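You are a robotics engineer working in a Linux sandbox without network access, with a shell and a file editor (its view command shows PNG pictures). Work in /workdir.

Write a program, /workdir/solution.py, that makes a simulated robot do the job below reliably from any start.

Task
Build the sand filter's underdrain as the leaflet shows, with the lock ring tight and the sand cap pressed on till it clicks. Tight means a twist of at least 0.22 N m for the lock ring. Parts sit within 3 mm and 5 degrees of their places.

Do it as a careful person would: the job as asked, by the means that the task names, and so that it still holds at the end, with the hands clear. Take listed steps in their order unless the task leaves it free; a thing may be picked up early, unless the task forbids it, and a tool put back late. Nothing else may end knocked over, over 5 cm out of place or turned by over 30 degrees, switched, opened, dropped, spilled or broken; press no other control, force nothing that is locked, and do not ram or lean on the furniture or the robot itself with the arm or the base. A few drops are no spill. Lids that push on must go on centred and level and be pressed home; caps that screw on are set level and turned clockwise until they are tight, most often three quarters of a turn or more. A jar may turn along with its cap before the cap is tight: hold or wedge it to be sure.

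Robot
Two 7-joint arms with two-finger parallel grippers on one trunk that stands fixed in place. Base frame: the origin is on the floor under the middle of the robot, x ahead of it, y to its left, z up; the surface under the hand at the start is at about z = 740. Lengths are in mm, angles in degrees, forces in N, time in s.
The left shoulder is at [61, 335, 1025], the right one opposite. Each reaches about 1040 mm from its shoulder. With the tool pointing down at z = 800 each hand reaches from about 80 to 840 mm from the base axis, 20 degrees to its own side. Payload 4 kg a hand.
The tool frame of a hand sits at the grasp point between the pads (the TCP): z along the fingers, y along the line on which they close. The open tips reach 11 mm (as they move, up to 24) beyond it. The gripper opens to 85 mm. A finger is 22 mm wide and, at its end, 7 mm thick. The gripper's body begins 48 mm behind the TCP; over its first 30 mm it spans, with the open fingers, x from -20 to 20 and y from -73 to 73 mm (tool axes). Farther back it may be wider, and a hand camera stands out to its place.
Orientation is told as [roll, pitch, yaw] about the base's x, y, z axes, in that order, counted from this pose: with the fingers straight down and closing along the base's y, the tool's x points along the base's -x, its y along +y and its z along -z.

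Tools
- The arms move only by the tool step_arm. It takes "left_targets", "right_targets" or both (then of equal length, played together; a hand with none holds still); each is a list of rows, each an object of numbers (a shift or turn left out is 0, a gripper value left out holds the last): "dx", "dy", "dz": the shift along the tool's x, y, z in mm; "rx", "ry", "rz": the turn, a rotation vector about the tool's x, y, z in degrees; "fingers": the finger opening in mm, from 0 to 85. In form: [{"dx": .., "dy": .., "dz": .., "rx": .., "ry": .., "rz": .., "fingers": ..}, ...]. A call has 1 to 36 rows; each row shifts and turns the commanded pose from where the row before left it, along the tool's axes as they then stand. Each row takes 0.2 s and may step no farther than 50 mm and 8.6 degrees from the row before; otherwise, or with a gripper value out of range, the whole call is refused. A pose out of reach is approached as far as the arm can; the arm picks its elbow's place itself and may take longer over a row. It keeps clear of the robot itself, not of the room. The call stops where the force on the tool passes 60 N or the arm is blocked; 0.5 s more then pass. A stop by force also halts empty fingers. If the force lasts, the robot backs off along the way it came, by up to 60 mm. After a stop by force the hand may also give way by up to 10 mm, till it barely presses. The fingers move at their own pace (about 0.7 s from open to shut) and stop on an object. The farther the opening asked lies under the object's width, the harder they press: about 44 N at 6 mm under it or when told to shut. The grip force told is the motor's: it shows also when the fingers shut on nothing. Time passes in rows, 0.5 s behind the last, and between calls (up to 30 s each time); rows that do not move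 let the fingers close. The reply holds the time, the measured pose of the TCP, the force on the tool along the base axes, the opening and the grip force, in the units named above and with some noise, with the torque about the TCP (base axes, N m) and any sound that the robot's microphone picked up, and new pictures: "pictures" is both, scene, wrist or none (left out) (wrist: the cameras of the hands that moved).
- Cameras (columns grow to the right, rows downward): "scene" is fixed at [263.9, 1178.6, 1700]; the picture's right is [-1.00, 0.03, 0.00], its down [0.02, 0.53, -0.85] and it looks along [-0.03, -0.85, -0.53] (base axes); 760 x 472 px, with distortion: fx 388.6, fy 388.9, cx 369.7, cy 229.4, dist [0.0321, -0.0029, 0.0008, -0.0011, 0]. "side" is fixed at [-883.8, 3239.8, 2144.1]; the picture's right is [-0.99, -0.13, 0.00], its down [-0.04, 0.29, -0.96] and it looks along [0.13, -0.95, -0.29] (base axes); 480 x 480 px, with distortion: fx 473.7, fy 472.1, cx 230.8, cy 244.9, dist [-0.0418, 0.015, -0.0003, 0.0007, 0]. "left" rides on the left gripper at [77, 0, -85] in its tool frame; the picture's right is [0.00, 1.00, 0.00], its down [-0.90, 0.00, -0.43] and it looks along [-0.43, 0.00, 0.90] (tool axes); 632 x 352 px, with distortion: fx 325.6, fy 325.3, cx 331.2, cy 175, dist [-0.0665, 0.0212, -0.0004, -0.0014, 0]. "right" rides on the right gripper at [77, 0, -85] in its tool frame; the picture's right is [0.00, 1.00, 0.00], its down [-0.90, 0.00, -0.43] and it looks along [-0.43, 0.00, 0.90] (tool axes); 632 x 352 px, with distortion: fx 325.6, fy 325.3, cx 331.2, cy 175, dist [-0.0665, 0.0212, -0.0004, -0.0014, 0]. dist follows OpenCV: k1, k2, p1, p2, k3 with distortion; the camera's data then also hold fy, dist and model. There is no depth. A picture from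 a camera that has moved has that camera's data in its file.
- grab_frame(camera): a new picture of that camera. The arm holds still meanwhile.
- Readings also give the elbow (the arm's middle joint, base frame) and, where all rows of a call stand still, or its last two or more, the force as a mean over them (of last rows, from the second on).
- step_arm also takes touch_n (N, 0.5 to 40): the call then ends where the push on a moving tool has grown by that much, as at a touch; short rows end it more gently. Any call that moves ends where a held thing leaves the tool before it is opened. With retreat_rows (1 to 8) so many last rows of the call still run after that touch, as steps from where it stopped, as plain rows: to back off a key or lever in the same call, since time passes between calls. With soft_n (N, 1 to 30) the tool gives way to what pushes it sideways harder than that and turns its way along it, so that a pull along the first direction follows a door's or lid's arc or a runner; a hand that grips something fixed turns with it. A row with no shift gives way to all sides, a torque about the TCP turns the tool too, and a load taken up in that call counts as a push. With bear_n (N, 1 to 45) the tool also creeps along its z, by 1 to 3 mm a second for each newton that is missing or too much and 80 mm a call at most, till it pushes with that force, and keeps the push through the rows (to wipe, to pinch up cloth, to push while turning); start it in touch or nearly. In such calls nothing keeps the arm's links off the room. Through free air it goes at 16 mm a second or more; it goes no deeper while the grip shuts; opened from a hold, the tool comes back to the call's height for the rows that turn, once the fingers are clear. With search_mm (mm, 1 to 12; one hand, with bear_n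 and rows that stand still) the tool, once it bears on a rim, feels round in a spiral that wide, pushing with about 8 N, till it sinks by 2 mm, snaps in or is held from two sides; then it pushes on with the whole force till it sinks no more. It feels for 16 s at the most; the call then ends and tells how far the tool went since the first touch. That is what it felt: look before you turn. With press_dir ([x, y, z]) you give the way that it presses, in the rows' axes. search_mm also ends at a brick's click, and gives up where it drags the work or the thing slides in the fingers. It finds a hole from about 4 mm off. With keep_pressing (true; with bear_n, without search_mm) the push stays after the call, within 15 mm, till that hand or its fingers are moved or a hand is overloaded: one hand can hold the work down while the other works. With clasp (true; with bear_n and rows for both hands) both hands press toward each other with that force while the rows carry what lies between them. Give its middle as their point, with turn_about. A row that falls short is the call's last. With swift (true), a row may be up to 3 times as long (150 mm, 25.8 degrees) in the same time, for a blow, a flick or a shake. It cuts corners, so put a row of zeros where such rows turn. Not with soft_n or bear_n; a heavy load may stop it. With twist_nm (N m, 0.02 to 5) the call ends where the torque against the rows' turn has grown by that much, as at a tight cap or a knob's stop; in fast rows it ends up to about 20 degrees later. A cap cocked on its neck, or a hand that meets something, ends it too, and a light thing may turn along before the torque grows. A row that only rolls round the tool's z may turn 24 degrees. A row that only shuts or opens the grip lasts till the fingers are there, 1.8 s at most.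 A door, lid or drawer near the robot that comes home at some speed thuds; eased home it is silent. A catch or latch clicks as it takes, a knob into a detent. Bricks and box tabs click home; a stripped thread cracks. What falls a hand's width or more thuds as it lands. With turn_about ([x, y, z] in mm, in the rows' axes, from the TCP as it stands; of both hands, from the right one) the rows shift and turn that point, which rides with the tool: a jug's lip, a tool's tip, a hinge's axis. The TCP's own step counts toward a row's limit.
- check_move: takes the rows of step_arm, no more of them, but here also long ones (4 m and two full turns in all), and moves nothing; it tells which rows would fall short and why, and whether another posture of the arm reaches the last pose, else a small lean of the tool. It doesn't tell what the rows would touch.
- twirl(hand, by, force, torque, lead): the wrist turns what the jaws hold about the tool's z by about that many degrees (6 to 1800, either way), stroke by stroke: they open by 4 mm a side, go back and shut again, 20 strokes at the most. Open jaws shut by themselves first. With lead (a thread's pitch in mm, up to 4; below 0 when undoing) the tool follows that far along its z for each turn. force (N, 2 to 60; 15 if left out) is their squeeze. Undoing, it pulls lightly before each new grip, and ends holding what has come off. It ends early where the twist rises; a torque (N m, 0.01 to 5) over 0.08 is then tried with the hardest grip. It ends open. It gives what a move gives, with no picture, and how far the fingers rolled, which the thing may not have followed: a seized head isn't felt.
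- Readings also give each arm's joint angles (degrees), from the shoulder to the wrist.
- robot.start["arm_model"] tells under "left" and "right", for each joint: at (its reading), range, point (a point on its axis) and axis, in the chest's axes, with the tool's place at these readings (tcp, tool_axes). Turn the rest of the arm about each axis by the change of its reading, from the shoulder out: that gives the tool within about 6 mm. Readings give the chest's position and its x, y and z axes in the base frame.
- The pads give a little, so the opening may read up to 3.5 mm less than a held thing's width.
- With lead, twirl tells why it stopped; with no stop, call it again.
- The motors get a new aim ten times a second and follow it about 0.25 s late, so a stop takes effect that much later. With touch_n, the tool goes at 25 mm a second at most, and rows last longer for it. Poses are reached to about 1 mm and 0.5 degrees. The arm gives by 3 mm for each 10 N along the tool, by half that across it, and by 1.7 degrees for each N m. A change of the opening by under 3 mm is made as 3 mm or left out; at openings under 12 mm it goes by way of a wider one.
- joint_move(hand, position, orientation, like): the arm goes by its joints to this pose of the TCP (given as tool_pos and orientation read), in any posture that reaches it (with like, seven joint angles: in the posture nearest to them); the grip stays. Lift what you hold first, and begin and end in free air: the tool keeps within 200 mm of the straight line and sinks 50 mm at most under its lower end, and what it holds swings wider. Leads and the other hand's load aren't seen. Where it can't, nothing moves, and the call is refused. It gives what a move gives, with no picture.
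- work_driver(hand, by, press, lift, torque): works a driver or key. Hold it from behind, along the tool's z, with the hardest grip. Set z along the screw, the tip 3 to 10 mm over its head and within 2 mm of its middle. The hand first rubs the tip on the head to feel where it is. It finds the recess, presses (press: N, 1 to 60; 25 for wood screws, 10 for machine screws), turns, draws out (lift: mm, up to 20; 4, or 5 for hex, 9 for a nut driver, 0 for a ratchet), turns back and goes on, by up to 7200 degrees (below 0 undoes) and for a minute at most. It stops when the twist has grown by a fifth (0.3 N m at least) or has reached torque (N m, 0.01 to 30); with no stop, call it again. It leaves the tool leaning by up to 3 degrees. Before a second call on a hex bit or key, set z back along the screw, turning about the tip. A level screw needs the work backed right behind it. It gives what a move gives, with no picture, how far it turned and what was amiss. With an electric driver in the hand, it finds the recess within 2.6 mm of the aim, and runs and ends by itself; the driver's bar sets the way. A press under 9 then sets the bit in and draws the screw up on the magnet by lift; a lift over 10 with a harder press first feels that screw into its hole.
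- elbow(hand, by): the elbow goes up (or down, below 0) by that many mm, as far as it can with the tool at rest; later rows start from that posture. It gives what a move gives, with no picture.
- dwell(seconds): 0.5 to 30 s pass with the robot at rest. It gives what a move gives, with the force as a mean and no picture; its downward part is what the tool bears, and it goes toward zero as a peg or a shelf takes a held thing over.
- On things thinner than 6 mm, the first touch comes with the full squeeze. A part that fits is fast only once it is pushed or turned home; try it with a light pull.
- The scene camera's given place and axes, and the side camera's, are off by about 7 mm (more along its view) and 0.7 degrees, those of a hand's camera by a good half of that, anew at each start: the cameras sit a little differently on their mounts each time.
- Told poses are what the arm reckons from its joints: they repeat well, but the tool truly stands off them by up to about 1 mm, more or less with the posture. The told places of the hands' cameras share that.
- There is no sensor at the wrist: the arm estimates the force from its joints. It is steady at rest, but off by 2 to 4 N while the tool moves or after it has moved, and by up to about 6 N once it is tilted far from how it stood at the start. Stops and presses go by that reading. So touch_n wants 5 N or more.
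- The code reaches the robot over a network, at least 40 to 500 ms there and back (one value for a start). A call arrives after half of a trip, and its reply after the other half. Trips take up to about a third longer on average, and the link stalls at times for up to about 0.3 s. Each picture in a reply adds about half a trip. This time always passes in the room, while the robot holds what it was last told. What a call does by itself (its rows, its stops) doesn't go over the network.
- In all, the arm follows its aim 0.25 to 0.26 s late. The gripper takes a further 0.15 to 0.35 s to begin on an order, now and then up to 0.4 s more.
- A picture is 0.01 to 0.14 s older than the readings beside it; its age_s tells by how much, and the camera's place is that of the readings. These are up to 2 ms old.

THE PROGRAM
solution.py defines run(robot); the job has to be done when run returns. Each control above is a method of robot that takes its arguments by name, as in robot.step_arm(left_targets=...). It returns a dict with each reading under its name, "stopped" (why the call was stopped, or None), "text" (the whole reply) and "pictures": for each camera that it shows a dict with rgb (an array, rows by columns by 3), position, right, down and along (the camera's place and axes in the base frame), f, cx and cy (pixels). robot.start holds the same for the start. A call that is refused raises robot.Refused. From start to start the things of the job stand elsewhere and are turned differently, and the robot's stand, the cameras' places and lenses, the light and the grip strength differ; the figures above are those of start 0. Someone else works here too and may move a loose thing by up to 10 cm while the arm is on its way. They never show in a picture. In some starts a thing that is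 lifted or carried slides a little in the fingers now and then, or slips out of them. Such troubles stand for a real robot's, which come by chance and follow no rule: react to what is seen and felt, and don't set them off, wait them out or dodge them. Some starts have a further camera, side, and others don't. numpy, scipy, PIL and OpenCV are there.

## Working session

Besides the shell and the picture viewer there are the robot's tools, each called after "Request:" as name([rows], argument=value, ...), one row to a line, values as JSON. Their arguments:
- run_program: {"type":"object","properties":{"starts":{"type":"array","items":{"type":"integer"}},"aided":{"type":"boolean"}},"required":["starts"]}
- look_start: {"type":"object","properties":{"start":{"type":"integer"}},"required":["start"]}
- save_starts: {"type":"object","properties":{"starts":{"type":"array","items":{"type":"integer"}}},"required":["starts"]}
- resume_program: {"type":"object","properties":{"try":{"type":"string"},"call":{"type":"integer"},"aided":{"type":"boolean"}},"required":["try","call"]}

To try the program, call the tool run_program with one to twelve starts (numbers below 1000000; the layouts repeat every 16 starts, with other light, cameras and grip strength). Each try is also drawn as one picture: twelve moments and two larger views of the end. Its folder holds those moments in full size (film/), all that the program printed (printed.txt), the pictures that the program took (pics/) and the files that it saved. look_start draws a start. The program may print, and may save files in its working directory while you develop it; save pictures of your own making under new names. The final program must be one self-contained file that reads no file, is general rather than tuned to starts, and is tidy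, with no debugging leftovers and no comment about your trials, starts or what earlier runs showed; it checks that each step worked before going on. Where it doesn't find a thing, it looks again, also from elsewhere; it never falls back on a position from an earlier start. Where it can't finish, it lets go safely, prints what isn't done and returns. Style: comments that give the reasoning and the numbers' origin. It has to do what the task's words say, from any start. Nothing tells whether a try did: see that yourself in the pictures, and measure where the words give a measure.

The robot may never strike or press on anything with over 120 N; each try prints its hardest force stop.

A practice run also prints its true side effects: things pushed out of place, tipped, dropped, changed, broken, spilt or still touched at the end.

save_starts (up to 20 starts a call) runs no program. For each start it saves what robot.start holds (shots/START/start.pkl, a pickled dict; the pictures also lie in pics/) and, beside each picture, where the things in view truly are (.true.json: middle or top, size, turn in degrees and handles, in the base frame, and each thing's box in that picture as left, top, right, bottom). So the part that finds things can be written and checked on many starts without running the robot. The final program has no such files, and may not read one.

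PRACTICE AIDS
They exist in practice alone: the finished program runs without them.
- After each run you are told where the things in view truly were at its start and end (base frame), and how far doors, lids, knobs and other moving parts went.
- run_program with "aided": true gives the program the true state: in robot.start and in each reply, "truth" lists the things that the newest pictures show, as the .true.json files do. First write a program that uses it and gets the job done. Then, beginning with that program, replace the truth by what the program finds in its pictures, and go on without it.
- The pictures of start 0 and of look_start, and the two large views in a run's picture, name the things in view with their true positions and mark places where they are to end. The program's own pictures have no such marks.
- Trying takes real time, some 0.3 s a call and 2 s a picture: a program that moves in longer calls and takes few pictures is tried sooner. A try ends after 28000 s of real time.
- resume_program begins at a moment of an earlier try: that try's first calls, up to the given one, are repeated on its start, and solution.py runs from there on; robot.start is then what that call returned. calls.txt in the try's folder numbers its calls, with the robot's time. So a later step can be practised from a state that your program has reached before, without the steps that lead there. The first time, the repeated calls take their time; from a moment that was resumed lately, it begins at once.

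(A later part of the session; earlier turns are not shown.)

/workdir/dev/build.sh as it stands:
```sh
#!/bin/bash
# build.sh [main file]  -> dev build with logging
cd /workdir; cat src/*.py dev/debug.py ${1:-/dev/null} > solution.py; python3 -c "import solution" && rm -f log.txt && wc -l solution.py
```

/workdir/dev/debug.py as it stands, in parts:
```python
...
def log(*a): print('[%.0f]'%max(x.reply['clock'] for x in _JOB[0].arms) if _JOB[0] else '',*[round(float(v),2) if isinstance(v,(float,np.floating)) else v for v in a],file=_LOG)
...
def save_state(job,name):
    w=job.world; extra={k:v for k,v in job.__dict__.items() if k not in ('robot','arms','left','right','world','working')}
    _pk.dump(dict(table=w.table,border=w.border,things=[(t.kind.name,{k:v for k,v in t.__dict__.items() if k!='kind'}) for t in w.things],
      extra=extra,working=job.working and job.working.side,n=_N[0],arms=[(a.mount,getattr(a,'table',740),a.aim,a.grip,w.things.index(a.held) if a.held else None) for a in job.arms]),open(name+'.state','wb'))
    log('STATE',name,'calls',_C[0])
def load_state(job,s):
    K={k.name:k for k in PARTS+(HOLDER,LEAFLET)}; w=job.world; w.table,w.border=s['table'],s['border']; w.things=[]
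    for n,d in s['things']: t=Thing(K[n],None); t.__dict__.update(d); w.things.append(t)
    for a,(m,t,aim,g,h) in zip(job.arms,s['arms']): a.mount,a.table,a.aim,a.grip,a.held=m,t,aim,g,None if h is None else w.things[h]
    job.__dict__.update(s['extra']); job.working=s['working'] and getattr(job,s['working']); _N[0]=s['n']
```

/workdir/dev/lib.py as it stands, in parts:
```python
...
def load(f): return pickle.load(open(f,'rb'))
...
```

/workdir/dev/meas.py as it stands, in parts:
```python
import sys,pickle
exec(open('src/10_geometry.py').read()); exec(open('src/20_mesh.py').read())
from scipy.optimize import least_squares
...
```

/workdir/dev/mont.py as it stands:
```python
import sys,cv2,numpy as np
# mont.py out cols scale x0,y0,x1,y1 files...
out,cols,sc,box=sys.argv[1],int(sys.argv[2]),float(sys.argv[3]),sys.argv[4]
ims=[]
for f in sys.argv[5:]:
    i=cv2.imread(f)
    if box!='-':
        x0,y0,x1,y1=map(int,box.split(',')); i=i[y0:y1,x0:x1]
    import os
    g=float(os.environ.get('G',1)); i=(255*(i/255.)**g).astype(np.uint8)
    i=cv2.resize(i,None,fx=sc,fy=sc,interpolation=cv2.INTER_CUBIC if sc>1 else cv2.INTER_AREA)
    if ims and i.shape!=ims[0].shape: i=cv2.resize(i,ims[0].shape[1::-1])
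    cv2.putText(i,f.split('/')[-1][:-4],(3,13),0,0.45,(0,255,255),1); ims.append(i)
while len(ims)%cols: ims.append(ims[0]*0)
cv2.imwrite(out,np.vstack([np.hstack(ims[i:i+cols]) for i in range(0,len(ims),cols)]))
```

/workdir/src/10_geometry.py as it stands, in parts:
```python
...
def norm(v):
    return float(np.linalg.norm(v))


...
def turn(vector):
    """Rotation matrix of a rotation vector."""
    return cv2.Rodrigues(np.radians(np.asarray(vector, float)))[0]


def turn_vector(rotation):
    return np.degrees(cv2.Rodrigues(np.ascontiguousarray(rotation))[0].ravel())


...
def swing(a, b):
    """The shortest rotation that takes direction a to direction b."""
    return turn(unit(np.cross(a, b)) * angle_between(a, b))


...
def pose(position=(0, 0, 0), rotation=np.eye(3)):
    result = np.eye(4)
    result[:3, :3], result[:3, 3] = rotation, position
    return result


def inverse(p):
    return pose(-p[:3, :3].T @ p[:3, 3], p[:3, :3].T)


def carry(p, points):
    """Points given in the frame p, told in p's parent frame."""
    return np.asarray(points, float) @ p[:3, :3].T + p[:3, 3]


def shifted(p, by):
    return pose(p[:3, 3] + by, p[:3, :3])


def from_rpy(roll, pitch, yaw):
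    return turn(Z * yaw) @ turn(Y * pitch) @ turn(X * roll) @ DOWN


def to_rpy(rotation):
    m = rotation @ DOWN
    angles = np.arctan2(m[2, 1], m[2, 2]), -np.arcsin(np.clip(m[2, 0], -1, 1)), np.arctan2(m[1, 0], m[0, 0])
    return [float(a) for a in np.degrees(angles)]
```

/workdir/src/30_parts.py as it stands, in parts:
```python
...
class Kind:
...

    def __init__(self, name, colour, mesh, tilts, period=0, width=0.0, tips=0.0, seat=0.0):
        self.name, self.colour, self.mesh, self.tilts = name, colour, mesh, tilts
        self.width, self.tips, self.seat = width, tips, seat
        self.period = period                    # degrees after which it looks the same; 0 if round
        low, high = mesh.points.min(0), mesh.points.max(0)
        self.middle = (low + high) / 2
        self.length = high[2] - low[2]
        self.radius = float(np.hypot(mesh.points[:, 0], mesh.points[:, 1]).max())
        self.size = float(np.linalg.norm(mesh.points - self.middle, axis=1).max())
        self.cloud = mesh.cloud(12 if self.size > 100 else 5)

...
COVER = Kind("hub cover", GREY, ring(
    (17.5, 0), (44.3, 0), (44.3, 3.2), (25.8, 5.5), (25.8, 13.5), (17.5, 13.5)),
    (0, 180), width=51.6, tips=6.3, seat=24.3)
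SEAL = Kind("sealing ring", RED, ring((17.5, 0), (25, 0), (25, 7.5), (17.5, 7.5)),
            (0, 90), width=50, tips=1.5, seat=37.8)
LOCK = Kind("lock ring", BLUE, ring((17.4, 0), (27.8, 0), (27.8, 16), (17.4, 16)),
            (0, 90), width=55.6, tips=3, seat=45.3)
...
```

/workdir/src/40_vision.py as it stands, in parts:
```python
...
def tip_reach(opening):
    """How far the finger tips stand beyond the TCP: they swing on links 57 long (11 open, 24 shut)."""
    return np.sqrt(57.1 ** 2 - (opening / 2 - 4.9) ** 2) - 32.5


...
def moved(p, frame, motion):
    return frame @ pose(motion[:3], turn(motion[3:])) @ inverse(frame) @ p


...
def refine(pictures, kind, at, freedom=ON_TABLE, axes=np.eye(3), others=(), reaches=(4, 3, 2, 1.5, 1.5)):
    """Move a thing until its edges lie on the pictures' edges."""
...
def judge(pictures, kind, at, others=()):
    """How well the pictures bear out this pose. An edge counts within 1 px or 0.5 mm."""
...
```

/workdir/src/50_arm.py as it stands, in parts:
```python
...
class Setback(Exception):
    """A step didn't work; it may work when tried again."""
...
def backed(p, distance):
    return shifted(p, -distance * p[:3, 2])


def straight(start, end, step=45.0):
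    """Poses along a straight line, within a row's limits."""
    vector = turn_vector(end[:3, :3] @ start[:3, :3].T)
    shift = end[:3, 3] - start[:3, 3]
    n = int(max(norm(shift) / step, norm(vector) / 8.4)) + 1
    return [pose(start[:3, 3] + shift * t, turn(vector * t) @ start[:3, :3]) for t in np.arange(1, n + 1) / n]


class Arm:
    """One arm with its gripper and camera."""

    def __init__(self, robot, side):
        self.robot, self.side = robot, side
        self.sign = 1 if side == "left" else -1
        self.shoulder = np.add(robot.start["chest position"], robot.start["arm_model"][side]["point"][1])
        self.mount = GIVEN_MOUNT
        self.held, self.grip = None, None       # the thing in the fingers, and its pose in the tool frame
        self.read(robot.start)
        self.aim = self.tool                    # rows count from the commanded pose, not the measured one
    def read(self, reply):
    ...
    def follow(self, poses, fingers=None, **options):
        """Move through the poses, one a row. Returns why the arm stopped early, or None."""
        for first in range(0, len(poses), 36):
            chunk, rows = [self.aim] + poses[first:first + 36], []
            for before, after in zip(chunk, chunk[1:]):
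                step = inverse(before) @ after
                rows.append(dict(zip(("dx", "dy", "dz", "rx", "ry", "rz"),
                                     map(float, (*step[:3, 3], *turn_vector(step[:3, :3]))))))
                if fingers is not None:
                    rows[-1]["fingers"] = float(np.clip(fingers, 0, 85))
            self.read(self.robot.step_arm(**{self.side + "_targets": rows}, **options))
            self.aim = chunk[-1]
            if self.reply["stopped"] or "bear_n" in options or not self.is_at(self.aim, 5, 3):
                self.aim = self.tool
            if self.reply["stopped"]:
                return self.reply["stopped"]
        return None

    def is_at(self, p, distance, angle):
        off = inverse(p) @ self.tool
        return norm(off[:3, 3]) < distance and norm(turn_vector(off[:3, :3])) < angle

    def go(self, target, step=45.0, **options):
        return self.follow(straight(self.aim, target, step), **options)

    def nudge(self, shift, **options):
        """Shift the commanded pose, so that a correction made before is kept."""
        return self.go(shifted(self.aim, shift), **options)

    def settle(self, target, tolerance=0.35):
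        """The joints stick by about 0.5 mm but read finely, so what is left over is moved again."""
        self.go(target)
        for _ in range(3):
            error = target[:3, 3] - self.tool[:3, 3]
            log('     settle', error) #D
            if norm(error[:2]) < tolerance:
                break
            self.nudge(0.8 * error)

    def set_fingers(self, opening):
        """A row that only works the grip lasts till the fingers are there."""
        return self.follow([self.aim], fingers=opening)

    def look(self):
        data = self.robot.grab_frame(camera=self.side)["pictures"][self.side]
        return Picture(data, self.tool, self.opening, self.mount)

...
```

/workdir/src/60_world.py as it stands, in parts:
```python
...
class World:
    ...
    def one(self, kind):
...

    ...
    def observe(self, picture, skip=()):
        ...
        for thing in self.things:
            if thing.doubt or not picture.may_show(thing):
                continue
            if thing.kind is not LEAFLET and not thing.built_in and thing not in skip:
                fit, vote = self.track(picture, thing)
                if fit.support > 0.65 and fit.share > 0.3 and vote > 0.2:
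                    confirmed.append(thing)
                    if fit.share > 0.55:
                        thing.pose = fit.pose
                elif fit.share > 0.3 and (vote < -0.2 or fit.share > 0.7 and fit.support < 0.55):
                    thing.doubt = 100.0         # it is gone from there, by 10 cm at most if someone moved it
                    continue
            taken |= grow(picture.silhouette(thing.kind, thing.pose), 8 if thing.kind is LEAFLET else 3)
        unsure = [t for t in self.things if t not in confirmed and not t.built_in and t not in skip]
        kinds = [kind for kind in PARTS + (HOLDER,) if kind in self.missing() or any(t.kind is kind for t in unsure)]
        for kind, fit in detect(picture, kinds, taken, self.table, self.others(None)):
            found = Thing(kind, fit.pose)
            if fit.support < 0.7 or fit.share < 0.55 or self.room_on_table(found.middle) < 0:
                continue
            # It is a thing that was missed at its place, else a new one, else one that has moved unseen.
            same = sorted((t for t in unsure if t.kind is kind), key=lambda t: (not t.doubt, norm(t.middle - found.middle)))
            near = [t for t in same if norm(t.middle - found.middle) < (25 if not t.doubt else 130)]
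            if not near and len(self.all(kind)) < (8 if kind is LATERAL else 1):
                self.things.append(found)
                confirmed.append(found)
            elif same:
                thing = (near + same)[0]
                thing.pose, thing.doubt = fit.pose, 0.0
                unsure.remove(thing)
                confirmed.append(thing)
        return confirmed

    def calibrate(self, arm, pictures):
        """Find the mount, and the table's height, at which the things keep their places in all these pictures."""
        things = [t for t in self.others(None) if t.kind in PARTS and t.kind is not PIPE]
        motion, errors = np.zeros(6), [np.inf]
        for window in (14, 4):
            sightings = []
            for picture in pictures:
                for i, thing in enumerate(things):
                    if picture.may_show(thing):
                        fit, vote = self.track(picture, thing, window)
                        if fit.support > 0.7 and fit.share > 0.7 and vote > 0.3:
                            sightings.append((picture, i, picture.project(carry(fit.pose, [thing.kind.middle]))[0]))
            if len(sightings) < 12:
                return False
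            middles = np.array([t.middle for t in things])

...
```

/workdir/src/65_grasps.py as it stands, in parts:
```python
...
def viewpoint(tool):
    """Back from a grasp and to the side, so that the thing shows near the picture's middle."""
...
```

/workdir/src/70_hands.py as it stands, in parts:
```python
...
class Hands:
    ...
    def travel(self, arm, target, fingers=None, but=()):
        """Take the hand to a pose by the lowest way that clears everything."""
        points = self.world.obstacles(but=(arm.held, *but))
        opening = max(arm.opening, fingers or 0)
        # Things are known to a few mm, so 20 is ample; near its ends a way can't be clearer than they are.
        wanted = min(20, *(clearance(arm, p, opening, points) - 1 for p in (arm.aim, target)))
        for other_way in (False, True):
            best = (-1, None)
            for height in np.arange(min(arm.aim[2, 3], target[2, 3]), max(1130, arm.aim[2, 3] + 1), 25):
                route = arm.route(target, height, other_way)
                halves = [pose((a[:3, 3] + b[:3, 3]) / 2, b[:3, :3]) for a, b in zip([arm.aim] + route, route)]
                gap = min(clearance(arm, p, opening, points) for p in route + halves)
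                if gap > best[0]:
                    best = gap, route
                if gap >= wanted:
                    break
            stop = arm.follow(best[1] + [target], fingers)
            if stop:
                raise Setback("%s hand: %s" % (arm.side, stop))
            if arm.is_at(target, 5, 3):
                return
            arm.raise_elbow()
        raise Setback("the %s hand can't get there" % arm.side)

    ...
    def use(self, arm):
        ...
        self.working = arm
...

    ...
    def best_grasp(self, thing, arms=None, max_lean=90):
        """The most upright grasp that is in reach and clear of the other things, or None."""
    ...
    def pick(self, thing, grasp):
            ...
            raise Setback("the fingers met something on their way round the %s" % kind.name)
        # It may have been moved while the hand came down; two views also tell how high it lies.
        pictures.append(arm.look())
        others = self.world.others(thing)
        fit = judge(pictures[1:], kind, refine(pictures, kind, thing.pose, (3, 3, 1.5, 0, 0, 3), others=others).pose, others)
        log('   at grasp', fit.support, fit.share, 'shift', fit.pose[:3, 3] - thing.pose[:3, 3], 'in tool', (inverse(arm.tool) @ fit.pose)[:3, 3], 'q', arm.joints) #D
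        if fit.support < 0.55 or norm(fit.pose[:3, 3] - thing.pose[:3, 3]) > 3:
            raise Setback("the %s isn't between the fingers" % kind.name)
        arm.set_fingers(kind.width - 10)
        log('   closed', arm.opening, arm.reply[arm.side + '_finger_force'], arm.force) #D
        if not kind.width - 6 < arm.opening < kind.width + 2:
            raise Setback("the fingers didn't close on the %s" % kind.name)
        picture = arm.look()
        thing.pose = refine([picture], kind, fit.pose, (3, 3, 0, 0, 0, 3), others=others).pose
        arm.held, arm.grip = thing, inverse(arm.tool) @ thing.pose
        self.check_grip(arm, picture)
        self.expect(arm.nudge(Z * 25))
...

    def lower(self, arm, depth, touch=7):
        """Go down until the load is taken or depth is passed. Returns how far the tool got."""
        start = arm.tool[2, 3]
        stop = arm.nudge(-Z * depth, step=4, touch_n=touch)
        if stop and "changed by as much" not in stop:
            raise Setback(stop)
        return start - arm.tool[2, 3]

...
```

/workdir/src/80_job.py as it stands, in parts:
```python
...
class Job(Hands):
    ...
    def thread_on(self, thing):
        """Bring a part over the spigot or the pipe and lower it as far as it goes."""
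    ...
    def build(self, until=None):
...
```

View /tmp/a.png

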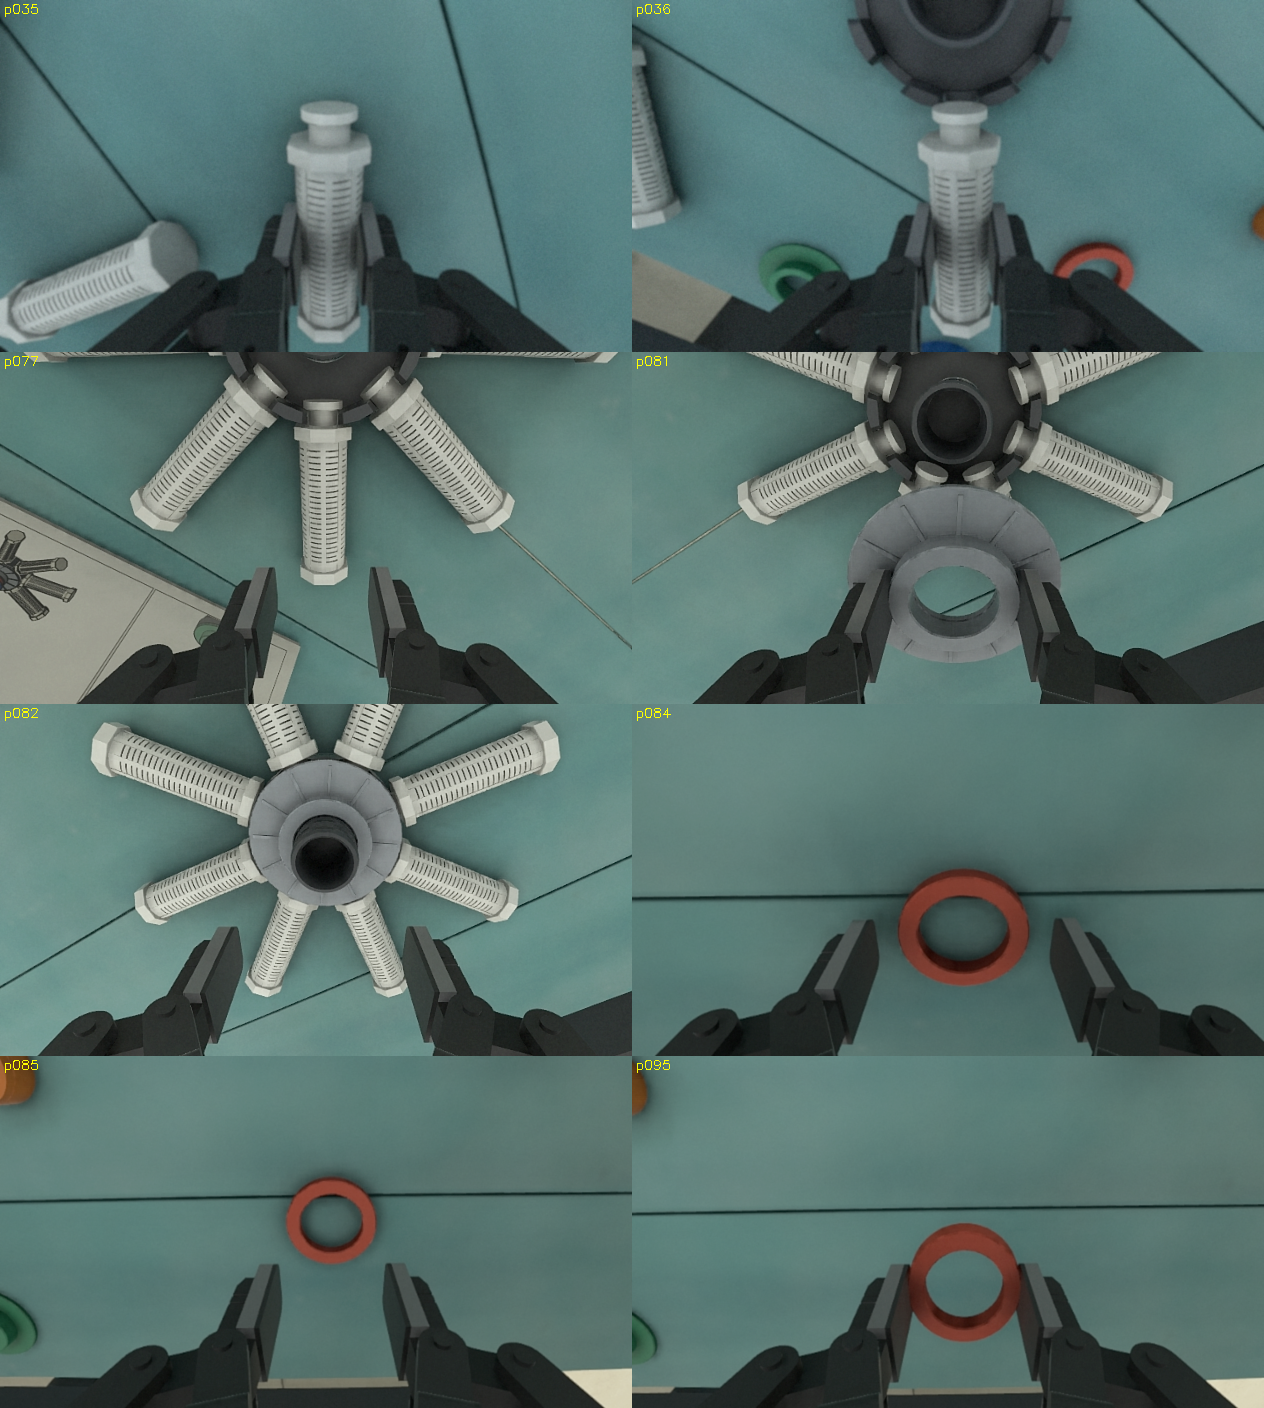

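```bash
cd /workdir && cat > dev/ed.py <<'EOF'
def sub(f,a,b):
    f='/workdir/'+f; s=open(f).read(); assert s.count(a)==1,(f,s.count(a),a); open(f,'w').write(s.replace(a,b))
def between(f,a,b,new):
    "replace from the start of a up to (not including) b"
    f='/workdir/'+f; s=open(f).read(); assert s.count(a)==1,(f,s.count(a),a); i=s.index(a); j=s.index(b,i+1) if b else len(s); open(f,'w').write(s[:i]+new+s[j:])
EOF
cat > dev/resume.sh <<'EOF'
#!/bin/bash
# resume.sh runs/NNN_startS/name.state main.py : dev build whose RESUME(robot) gives the Job at that state
cd /workdir; python3 - "$1" > /tmp/res.py <<'PY'
import sys,base64,pickle
am=pickle.load(open('/workdir/shots/0/start.pkl','rb'))['arm_model']
print("import base64 as _b64\n_S=%r\n_AM=%r"%(base64.b64encode(open(sys.argv[1],'rb').read()),am))
print("def RESUME(robot):\n    robot.start.setdefault('arm_model',_AM); j=Job(robot); load_state(j,_pk.loads(_b64.b64decode(_S))); return j")
PY
cat $2 >> /tmp/res.py; dev/build.sh /tmp/res.py
EOF
chmod +x dev/resume.sh
python3 - <<'EOF'
import sys; sys.path.insert(0,'/workdir/dev')
from ed import *
sub('src/50_arm.py','''            self.aim = chunk[-1]
            if self.reply["stopped"] or "bear_n" in options or not self.is_at(self.aim, 5, 3):
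                self.aim = self.tool
''','''            # The tool rests within about 0.5 mm of the commanded pose, so each reading corrects the reckoning.
            self.aim = blend(chunk[-1], self.tool, 0.6)
            if self.reply["stopped"] or "bear_n" in options or not self.is_at(chunk[-1], 3, 2):
                self.aim = self.tool
''')
between('src/50_arm.py','    def settle(self','    def set_fingers','''    def settle(self, target, tolerance=0.4):
        """The joints stick by about 0.5 mm but read finely, so what is left over is moved again."""
        for _ in range(4):
            stop = self.go(target)
            error = target[:3, 3] - self.tool[:3, 3]
            log('     settle', error) #D
            if stop or norm(error * (1, 1, 0.5)) < tolerance:
                return stop
        return None

''')
sub('src/10_geometry.py','''def from_rpy(''','''def blend(a, b, share):
    """The pose that lies this share of the way from a to b."""
    vector = turn_vector(b[:3, :3] @ a[:3, :3].T)
    return pose(a[:3, 3] + share * (b[:3, 3] - a[:3, 3]), turn(share * vector) @ a[:3, :3])


def from_rpy(''')
between('src/50_arm.py','''    vector = turn_vector(end[:3, :3] @ start[:3, :3].T)''','''

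class Arm''','''    change = inverse(start) @ end
    n = int(max(norm(change[:3, 3]) / step, norm(turn_vector(change[:3, :3])) / 8.4)) + 1
    return [blend(start, end, (i + 1) / n) for i in range(n)]
''')
sub('src/70_hands.py','''halves = [pose((a[:3, 3] + b[:3, 3]) / 2, b[:3, :3]) for''','''halves = [blend(a, b, 0.5) for''')
between('src/70_hands.py','''        arm.set_fingers(kind.width - 10)''','''    def lower(''','''        thing.pose = fit.pose
        if not arm.is_at(fit.pose @ relative, 1.2, 1.5):
            arm.settle(fit.pose @ relative, 1.0)
        arm.set_fingers(kind.width - kind.squeeze)
        log('   closed', arm.opening, arm.reply[arm.side + '_finger_force'], arm.force) #D
        if not kind.width - 6 < arm.opening < kind.width + 2:
            raise Setback("the fingers didn't close on the %s" % kind.name)
        # Closing brings its axis into the plane midway between the pads.
        grip = inverse(arm.tool) @ thing.pose
        frame = pose(carry(grip, kind.middle))
        arm.held = thing
        arm.grip = shifted(frame @ pose(rotation=swing(grip[:3, 2], grip[:3, 2] * (1, 0, 1))) @ inverse(frame) @ grip, -Y * frame[1, 3])
        self.expect(arm.nudge(Z * 25))
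        return arm

    @staticmethod
    def expect(stop):
        if stop:
            raise Setback(stop)

    def check_grip(self, arm, picture):
        """See how the held thing sits now. Between flat pads it can only slide, or turn about the closing line."""
        thing, axes = arm.held, arm.tool[:3, :3]
        pinch = arm.tool @ pose(Z * (tip_reach(arm.opening) - 8))

        def fit_from(*motion):
            return refine([picture], thing.kind, moved(thing.pose, pinch, np.array(motion)), (4, 0.5, 4, 0.3, 6, 0.3), axes)

        fit = fit_from(0, 0, 0, 0, 0, 0)
        if fit.support < 0.9:
            tried = [fit_from(0, 0, slide, 0, swivel, 0) for slide in (0, 3, 6, 10) for swivel in (0, -6, 6, -14, 14)]
            fit = max(tried, key=lambda f: f.support - 0.002 * norm(f.pose[:3, 3] - thing.pose[:3, 3]))
        d = inverse(arm.tool) @ fit.pose @ inverse(arm.grip) #D
        log('   grip', arm.grip[:3, 3], 'support', judge([picture], thing.kind, thing.pose).support, 'free', fit.support, fit.share, (carry(fit.pose, thing.kind.middle) - thing.middle) @ axes, turn_vector(d[:3, :3]), arm.opening) #D
        if fit.support < 0.5:
            raise Setback("the %s isn't in the fingers as it was taken" % thing.kind.name)
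        thing.pose, arm.grip = fit.pose, inverse(arm.tool) @ fit.pose

''')
sub('src/30_parts.py','width=0.0, tips=0.0, seat=0.0):','width=0.0, tips=0.0, seat=0.0, squeeze=10.0):')
sub('src/30_parts.py','self.width, self.tips, self.seat = width, tips, seat','self.width, self.tips, self.seat, self.squeeze = width, tips, seat, squeeze')
sub('src/30_parts.py','tips=1.5, seat=37.8)','tips=1.0, seat=37.8, squeeze=3.5)')
EOF
cat > dev/m_b.py <<'EOF'
def txt(r): return ' | '.join(l for l in r['text'].split('\n') if not l.startswith(('chest','clock','left_j','left_el','right_j','right_el')))
def run(robot):
    import traceback
    j=RESUME(robot)
    try:
        j.build((COVER,SEAL)); save_state(j,'seal')
        arm=j.thread_on(j.world.one(LOCK)); arm.look(); save_state(j,'lock')
        for k in range(10):
            r=arm.follow([arm.aim@pose(rotation=turn(Z*8*(i+1))) for i in range(3)] if k%5<9 else [], bear_n=6, twist_nm=0.15)
            log(k,r,arm.tool[:3,3],to_rpy(arm.tool[:3,:3])[2],arm.force,arm.reply[arm.side+'_torque'],arm.joints[6])
            if k%3==2: arm.look()
        log(txt(arm.reply))
    except Exception: print(traceback.format_exc()[-900:]); log(traceback.format_exc())
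EOF
dev/resume.sh runs/009_start3/lat.state dev/m_b.py; sed -n '232,236p' runs/009_start3/calls.txt
```

```text
1588 solution.py
232 446.0 s step_arm
233 447.8 s step_arm
234 448.2 s grab_frame
235 452.4 s step_arm
236 452.7 s grab_frame
```

Request:
resume_program(try="009_start3", call=234)

```text
start 3: the program ran to its end; ended at 496 s after 26 calls; force stops 0; side effects: none; picture: runs/010_start3/film.png
truly, at the start (base frame, mm): filter hub middle [606.0, 113.0, 772.0], turned -104.0 degrees; slotted lateral middle [336.0, 166.0, 754.0], turned -167.0 degrees; slotted lateral middle [756.0, 300.0, 754.0], turned 149.0 degrees; slotted lateral middle [397.0, 282.0, 754.0], turned -63.0 degrees; slotted lateral middle [356.0, 8.0, 754.0], turned -96.0 degrees; slotted lateral middle [301.0, 296.0, 754.0], turned -49.0 degrees; slotted lateral middle [606.0, 426.0, 754.0], turned -6.0 degrees; slotted lateral middle [450.0, 81.0, 754.0], turned 129.0 degrees; slotted lateral middle [529.0, 315.0, 754.0], turned -46.0 degrees; hub cover middle [487.0, -104.0, 747.0], turned -168.0 degrees; standpipe middle [487.0, -455.0, 827.0], turned 102.0 degrees; diffuser basket middle [601.0, -262.0, 756.0], turned 101.0 degrees; diffuser shield middle [306.0, -123.0, 746.0], turned 94.0 degrees; lock ring middle [594.0, -118.0, 748.0], turned -97.0 degrees; sand cap middle [463.0, -200.0, 751.0], turned -58.0 degrees; leaflet middle [808.0, 0.0, 873.0], turned -85.0 degrees
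truly, at the end (base frame, mm): filter hub middle [521.0, 88.0, 772.0], turned -97.0 degrees; slotted lateral middle [437.0, 99.0, 754.0], turned 173.0 degrees; slotted lateral middle [470.0, 154.0, 754.0], turned 128.0 degrees; slotted lateral middle [511.0, 4.0, 754.0], turned -97.0 degrees; slotted lateral middle [574.0, 23.0, 754.0], turned -51.0 degrees; slotted lateral middle [605.0, 77.0, 754.0], turned -8.0 degrees; slotted lateral middle [588.0, 140.0, 754.0], turned 38.0 degrees; slotted lateral middle [531.0, 172.0, 754.0], turned 84.0 degrees; slotted lateral middle [455.0, 37.0, 754.0], turned -142.0 degrees; hub cover middle [521.0, 88.0, 771.0], turned -153.0 degrees; standpipe middle [487.0, -455.0, 827.0], turned 102.0 degrees; diffuser basket middle [601.0, -262.0, 756.0], turned 101.0 degrees; diffuser shield middle [306.0, -123.0, 746.0], turned 94.0 degrees; lock ring middle [594.0, -118.0, 748.0], turned -97.0 degrees; leaflet middle [808.0, 0.0, 873.0], turned -85.0 degrees
a t: PARTS.index(t.kind)))
           ~~~~~~~~~~~~~^^^^^^^^^^^^^^^^^^^^^^^^^^^^^^^^^^^^^^^^^^^^^^^^^^^^^^
  File "solution.py", line 1483, in add_part
    arm = self.thread_on(thing)
  File "solution.py", line 1469, in thread_on
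    self.check_grip(arm, picture)
    ~~~~~~~~~~~~~~~^^^^^^^^^^^^^^
  File "solution.py", line 1233, in check_grip
    raise Setback("the %s isn't in the fingers as it was taken" % thing.kind.name)
<run_path>.Setback: the sealing ring isn't in the fingers as it was taken

During handling of the above exception, another exception occurred:

Traceback (most recent call last):
  File "solution.py", line 1581, in run
    j.build((COVER,SEAL)); save_state(j,'seal')
    ~~~~~~~^^^^^^^^^^^^^^
  File "solution.py", line 1513, in build
    self.recover()
    ~~~~~~~~~~~~^^
  File "solution.py", line 1501, in recover
    raise RuntimeError("holding")
RuntimeError: holding
```

```bash
cd /workdir && head -40 runs/010_start3/log.txt | cut -c1-220; ls runs/010_start3; G=0.8 python3 dev/mont.py /tmp/a.png 2 1 - $(ls runs/010_start3/p0*.png | tail -4)
```

```text
[448] PICK hub cover [ 486.65 -104.18  747.02] left cost 0.02 rpy [  0.  -0. 135.] twist -0.78
[452]   pic 78 left [474.4 -91.  835.5]
[457]   pic 79 left [ 486.7 -103.3  767.8]
[457]    at grasp 0.83 0.87 shift [ 0.06 -0.01  0.27] in tool [ 0.45 -0.1  27.26] q [43.3, 56.6, -3.9, 68.5, 3.6, 54.9, -2.5]
[459]    closed 52.1 23.3 [ 1.2 -1.   1. ]
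[460] THREAD hub cover [520.53  87.36 804.43]
[462]   pic 80 left [467.4 118.5 854.6]
[462]    grip [ 0.16 -0.   27.86] support 0.84 free 0.87 0.75 [ 0.18  0.15 -0.28] [ 0.02 -0.57 -0.  ] 52.1
[462]    hub 0.57 0.6 [521.51  87.75 740.43] moved [0.73 0.2  0.  ] 0.37
[464]      settle [-0.3   0.42  0.2 ]
[465]      settle [-0.1   0.42  0.  ]
[466]      settle [-0.1  -0.58 -1.  ]
[467]      settle [-0.   -0.68  0.6 ]
[471]    lowered [-0.3   0.18 24.35] seat 24.3 [ 0.8 -1.   1.6]
[474]   pic 81 left [503.1  97.6 862.6]
[478] PICK sealing ring [ 378.84 -361.99  744.18] right cost 6.1 rpy [  0.  -0. 180.] twist -4.79
[484]   pic 82 right [ 358.3 -361.7  835.3]
[488]   pic 83 right [ 379.7 -359.8  764.2]
[488]    at grasp 0.93 1.0 shift [-0.31  0.16 -1.61] in tool [-0.51 -0.22 25.37] q [-9.9, 33.8, -5.8, 130.3, 11.9, 16.1, -6.3]
[490]      settle [-0.53 -0.32 -0.65]
[491]    closed 47.3 2.0 [ 1.1 -0.6 -0.6]
[492] THREAD sealing ring [521.26  87.56 804.59]
[496]   pic 84 right [494.4  54.8 848.2]
[496]    grip [-0.25 -0.   22.88] support 0.31 free 0.35 0.77 [ 0.3   0.11 -0.17] [ 0.   -0.82  0.  ] 46.3
[496] SETBACK the sealing ring isn't in the fingers as it was taken
[496] Traceback (most recent call last):
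  File "solution.py", line 1509, in build
    self.next_step()
    ~~~~~~~~~~~~~~^^
  File "solution.py", line 1496, in next_step
    return self.add_part(min(self.loose(), key=lambda t: PARTS.index(t.kind)))
           ~~~~~~~~~~~~~^^^^^^^^^^^^^^^^^^^^^^^^^^^^^^^^^^^^^^^^^^^^^^^^^^^^^^
  File "solution.py", line 1483, in add_part
    arm = self.thread_on(thing)
  File "solution.py", line 1469, in thread_on
    self.check_grip(arm, picture)
    ~~~~~~~~~~~~~~~^^^^^^^^^^^^^^
  File "solution.py", line 1233, in check_grip
    raise Setback("the %s isn't in the fingers as it was taken" % thing.kind.name)
<run_path>.Setback: the sealing ring isn't in the fingers as it was taken
calls.txt
film
film.png
log.txt
p078.pkl
p078.png
p079.pkl
p079.png
p080.pkl
p080.png
p081.pkl
p081.png
p082.pkl
p082.png
p083.pkl
p083.png
p084.pkl
p084.png
pics
printed.txt
solution.py
```

View /tmp/a.png

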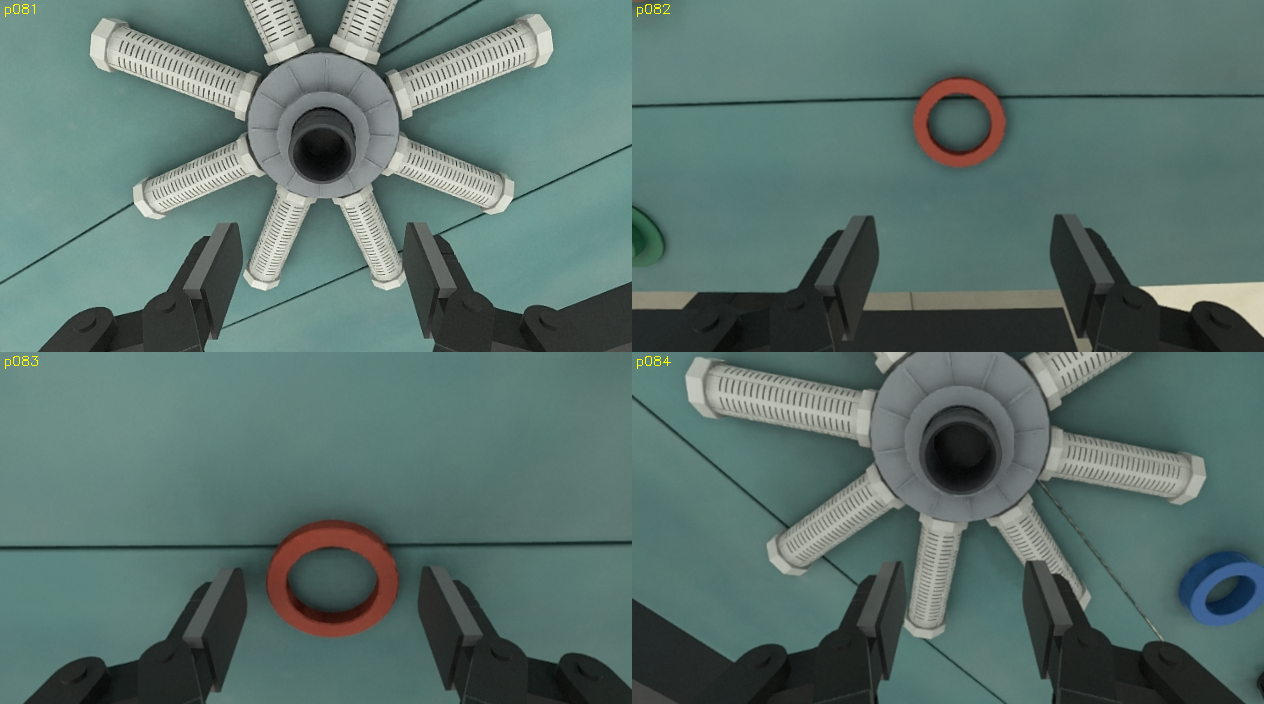

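```bash
cd /workdir && cat > dev/m_c.py <<'EOF'
def run(robot):
    import traceback
    j=RESUME(robot)
    try:
        j.build((COVER,)); save_state(j,'cover')
        t=j.world.one(SEAL); g=j.best_grasp(t,max_lean=0); arm=j.use(g.arm); rel=inverse(t.pose)@g.tool
        for o in (47,45.5,44,42.5,40):
            j.travel(arm,viewpoint(t.pose@rel),fingers=62); j.look(arm)
            tool=t.pose@rel
            arm.go(backed(tool,30)); arm.settle(backed(tool,3))
            if o==47:
                j.lower(arm,12); log('touch at opening',arm.opening,arm.tool[:3,3],'=> table',arm.tool[2,3]-tip_reach(arm.opening)); tz=arm.tool[2,3]-tip_reach(arm.opening)
            tool[2,3]=tz+tip_reach(o)+0.7
            arm.settle(tool); arm.look(); arm.set_fingers(o); log('o',o,arm.opening,arm.reply['right_finger_force'],arm.force,arm.tool[:3,3]); arm.look()
            arm.nudge(Z*15); arm.nudge(Y*40); arm.nudge(Y*-40); log(arm.opening,arm.reply['right_finger_force']); arm.look(); arm.go(shifted(tool,Z*0.5)); arm.set_fingers(62); arm.nudge(Z*30)
    except Exception: print(traceback.format_exc()[-500:]); log(traceback.format_exc())
EOF
dev/resume.sh runs/009_start3/lat.state dev/m_c.py
```

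```text
1591 solution.py
```

Request:
resume_program(try="009_start3", call=234)

```text
start 3: the program ran to its end; ended at 567 s after 101 calls; force stops 0; side effects: none; picture: runs/011_start3/film.png
truly, at the start (base frame, mm): filter hub middle [606.0, 113.0, 772.0], turned -104.0 degrees; slotted lateral middle [336.0, 166.0, 754.0], turned -167.0 degrees; slotted lateral middle [756.0, 300.0, 754.0], turned 149.0 degrees; slotted lateral middle [397.0, 282.0, 754.0], turned -63.0 degrees; slotted lateral middle [356.0, 8.0, 754.0], turned -96.0 degrees; slotted lateral middle [301.0, 296.0, 754.0], turned -49.0 degrees; slotted lateral middle [606.0, 426.0, 754.0], turned -6.0 degrees; slotted lateral middle [450.0, 81.0, 754.0], turned 129.0 degrees; slotted lateral middle [529.0, 315.0, 754.0], turned -46.0 degrees; hub cover middle [487.0, -104.0, 747.0], turned -168.0 degrees; standpipe middle [487.0, -455.0, 827.0], turned 102.0 degrees; diffuser basket middle [601.0, -262.0, 756.0], turned 101.0 degrees; diffuser shield middle [306.0, -123.0, 746.0], turned 94.0 degrees; lock ring middle [594.0, -118.0, 748.0], turned -97.0 degrees; sand cap middle [463.0, -200.0, 751.0], turned -58.0 degrees; leaflet middle [808.0, 0.0, 873.0], turned -85.0 degrees
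truly, at the end (base frame, mm): filter hub middle [521.0, 88.0, 772.0], turned -97.0 degrees; slotted lateral middle [437.0, 99.0, 754.0], turned 173.0 degrees; slotted lateral middle [469.0, 154.0, 754.0], turned 128.0 degrees; slotted lateral middle [512.0, 5.0, 754.0], turned -96.0 degrees; slotted lateral middle [574.0, 23.0, 754.0], turned -51.0 degrees; slotted lateral middle [605.0, 77.0, 754.0], turned -8.0 degrees; slotted lateral middle [588.0, 140.0, 754.0], turned 38.0 degrees; slotted lateral middle [531.0, 172.0, 754.0], turned 84.0 degrees; slotted lateral middle [455.0, 37.0, 754.0], turned -142.0 degrees; hub cover middle [521.0, 89.0, 771.0], turned -154.0 degrees; sealing ring middle [380.0, -319.0, 744.0], turned 45.0 degrees; standpipe middle [487.0, -455.0, 827.0], turned 102.0 degrees; diffuser basket middle [601.0, -262.0, 756.0], turned 101.0 degrees; diffuser shield middle [306.0, -123.0, 746.0], turned 94.0 degrees; sand cap middle [463.0, -200.0, 751.0], turned -58.0 degrees; pipe holder middle [580.0, -385.0, 753.0], turned -90.0 degrees
```

```bash
cd /workdir && grep -v settle runs/011_start3/log.txt | cut -c1-200 | tail -42; G=0.8 python3 dev/mont.py /tmp/a.png 6 1 225,140,435,320 $(ls runs/011_start3/p0*.png | tail -20 | awk 'NR%4!=1')
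```

```text
[452]   pic 78 left [474.2 -91.4 834.8]
[457]   pic 79 left [ 486.9 -103.4  768.4]
[457]    at grasp 0.77 0.87 shift [ 0.2  -0.02  0.39] in tool [ 0.47  0.28 27.73] q [43.9, 56.7, -3.4, 68.0, 3.8, 55.6, -3.2]
[458]    closed 52.1 23.4 [ 1.5 -2.   1.4]
[459] THREAD hub cover [520.53  87.36 804.43]
[462]   pic 80 left [467.2 118.6 855.3]
[462]    grip [ 0.17 -0.   28.43] support 0.49 free 0.87 0.75 [-0.52  0.14 -0.21] [ 0.03 -0.52 -0.  ] 52.1
[462]    hub 0.61 0.6 [521.4   88.42 740.43] moved [0.61 0.87 0.  ] 0.54
[471]    lowered [-0.52  0.5  24.41] seat 24.3 [ 0.4 -0.7  1.3]
[474]   pic 81 left [504.3  98.2 863.1]
[474] STATE cover calls 16
[484]   pic 82 right [ 358.5 -361.9  835.8]
[488] touch at opening 62.4 [ 380.  -359.9  758.2] => table 740.02
[490]   pic 83 right [ 379.7 -359.6  762.2]
[492] o 47 47.5 0.3 [-1.4 -0.6 -1.4] [ 379.7 -359.9  762.2]
[492]   pic 84 right [ 379.7 -359.9  762.2]
[496] 47.3 0.1
[496]   pic 85 right [ 379.5 -359.4  777.5]
[502]   pic 86 right [ 359.9 -359.3  833. ]
[506]   pic 87 right [ 379.5 -358.3  762.6]
[508] o 45.5 46.1 1.2 [0.8 0.3 1. ] [ 379.7 -358.5  763. ]
[508]   pic 88 right [ 379.7 -358.5  763. ]
[512] 45.1 0.1
[512]   pic 89 right [ 379.7 -358.6  777.1]
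[518]   pic 90 right [ 359.5 -358.9  832.8]
[523]   pic 91 right [ 379.3 -318.3  763.1]
[526] o 44 45.1 1.2 [-0.4  1.6  0.2] [ 379.4 -318.3  763.5]
[526]   pic 92 right [ 379.4 -318.3  763.5]
[529] 44.4 0.0
[529]   pic 93 right [ 379.1 -318.1  778.2]
[535]   pic 94 right [ 359.4 -318.6  833.1]
[542]   pic 95 right [ 379.2 -319.   762.7]
[544] o 42.5 43.7 1.2 [0.1 0.1 0.2] [ 379.2 -318.9  762.7]
[544]   pic 96 right [ 379.2 -318.9  762.7]
[548] 42.5 0.1
[548]   pic 97 right [ 379.1 -319.   777.8]
[554]   pic 98 right [ 358.7 -319.4  832.7]
[558]   pic 99 right [ 378.7 -319.1  763.4]
[559] o 40 42.0 1.7 [-0.2  0.8  1.9] [ 378.6 -319.1  763.7]
[559]   pic 100 right [ 378.6 -319.1  763.7]
[563] 40.1 0.1
[563]   pic 101 right [ 377.9 -319.1  778.9]
```

View /tmp/a.png

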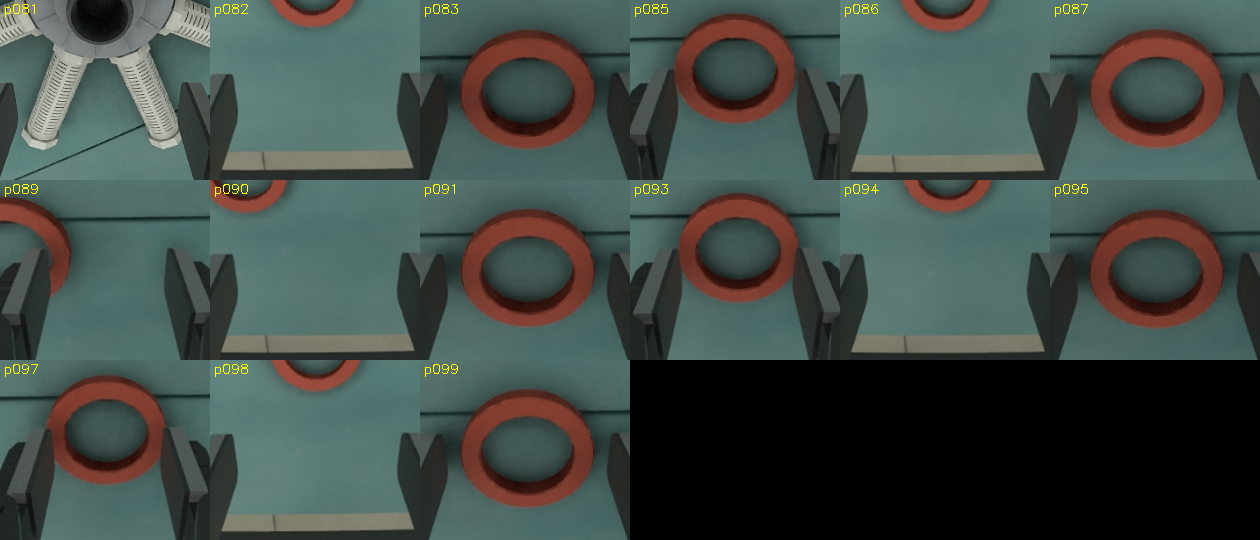

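```bash
cd /workdir && r=runs/011_start3; G=0.8 python3 dev/mont.py /tmp/a.png 3 2 225,140,435,320 $r/p084.png $r/p088.png $r/p092.png $r/p096.png $r/p100.png $r/p101.png runs/009_start3/p095.png runs/009_start3/p099.png runs/009_start3/p092.png; python3 -c "
import json
for t in json.load(open('shots/0/pics/000_right.true.json')) if 0 else []: pass
import glob
f=glob.glob('shots/0/**/*right.true.json',recursive=True)[0]
d=json.load(open(f)); print(str(d)[:2500])"
```

```text
{'time_s': 0.0, 'things': [{'name': 'filter hub', 'centre': [582.0, -8.0, 772.0], 'size': [90.0, 90.0, 64.0], 'yaw': -15.0, 'tilt': 0, 'foot_top_z': [740.0, 804.0], 'box': [507, 159, 580, 222]}, {'name': 'slotted lateral', 'centre': [736.0, 177.0, 754.0], 'size': [100.0, 28.0, 28.0], 'yaw': -77.0, 'tilt': 0, 'foot_top_z': [740.0, 768.0], 'box': [588, 260, 661, 288]}, {'name': 'slotted lateral', 'centre': [629.0, 322.0, 754.0], 'size': [100.0, 28.0, 28.0], 'yaw': 38.0, 'tilt': 0, 'foot_top_z': [740.0, 768.0]}, {'name': 'slotted lateral', 'centre': [775.0, 280.0, 754.0], 'size': [100.0, 28.0, 28.0], 'yaw': 164.0, 'tilt': 0, 'foot_top_z': [740.0, 768.0], 'box': [646, 288, 661, 314]}, {'name': 'slotted lateral', 'centre': [761.0, 422.0, 754.0], 'size': [100.0, 28.0, 28.0], 'yaw': 96.0, 'tilt': 0, 'foot_top_z': [740.0, 768.0]}, {'name': 'slotted lateral', 'centre': [473.0, 296.0, 754.0], 'size': [100.0, 28.0, 28.0], 'yaw': -140.0, 'tilt': 0, 'foot_top_z': [740.0, 768.0]}, {'name': 'slotted lateral', 'centre': [455.0, 192.0, 754.0], 'size': [100.0, 28.0, 28.0], 'yaw': 1.0, 'tilt': 0, 'foot_top_z': [740.0, 768.0]}, {'name': 'slotted lateral', 'centre': [450.0, 114.0, 754.0], 'size': [100.0, 28.0, 28.0], 'yaw': -154.0, 'tilt': 0, 'foot_top_z': [740.0, 768.0], 'box': [647, 59, 662, 138]}, {'name': 'slotted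 lateral', 'centre': [571.0, 177.0, 754.0], 'size': [100.0, 28.0, 28.0], 'yaw': -113.0, 'tilt': 0, 'foot_top_z': [740.0, 768.0], 'box': [634, 163, 662, 192]}, {'name': 'hub cover', 'centre': [398.0, -293.0, 747.0], 'size': [89.0, 89.0, 14.0], 'yaw': -136.0, 'tilt': 0, 'foot_top_z': [740.0, 754.0], 'box': [308, 9, 384, 88]}, {'name': 'sealing ring', 'centre': [512.0, -150.0, 744.0], 'size': [50.0, 50.0, 8.0], 'yaw': 33.0, 'tilt': 0, 'foot_top_z': [740.0, 748.0], 'box': [433, 123, 471, 161]}, {'name': 'standpipe', 'centre': [838.0, -268.0, 827.0], 'size': [33.0, 33.0, 175.0], 'yaw': -99.0, 'tilt': 0, 'foot_top_z': [740.0, 915.0], 'box': [348, 310, 368, 365]}, {'name': 'diffuser basket', 'centre': [627.0, -447.0, 756.0], 'size': [58.0, 57.0, 32.0], 'yaw': 28.0, 'tilt': 0, 'foot_top_z': [740.0, 772.0], 'box': [214, 201, 256, 243]}, {'name': 'diffuser shield', 'centre': [465.0, 9.0, 746.0], 'size': [58.0, 58.0, 12.0], 'yaw': 130.0, 'tilt': 0, 'foot_top_z': [740.0, 752.0], 'box': [552, 86, 598, 131]}, {'name': 'lock ring', 'centre': [376.0, -122.0, 748.0], 'size': [56.0, 56.0, 16.0], 'yaw': -165.0, 'tilt': 0, 'foot_top_z': [740.0, 756.0], 'box': [467, 5, 522, 59]}, {'na
```

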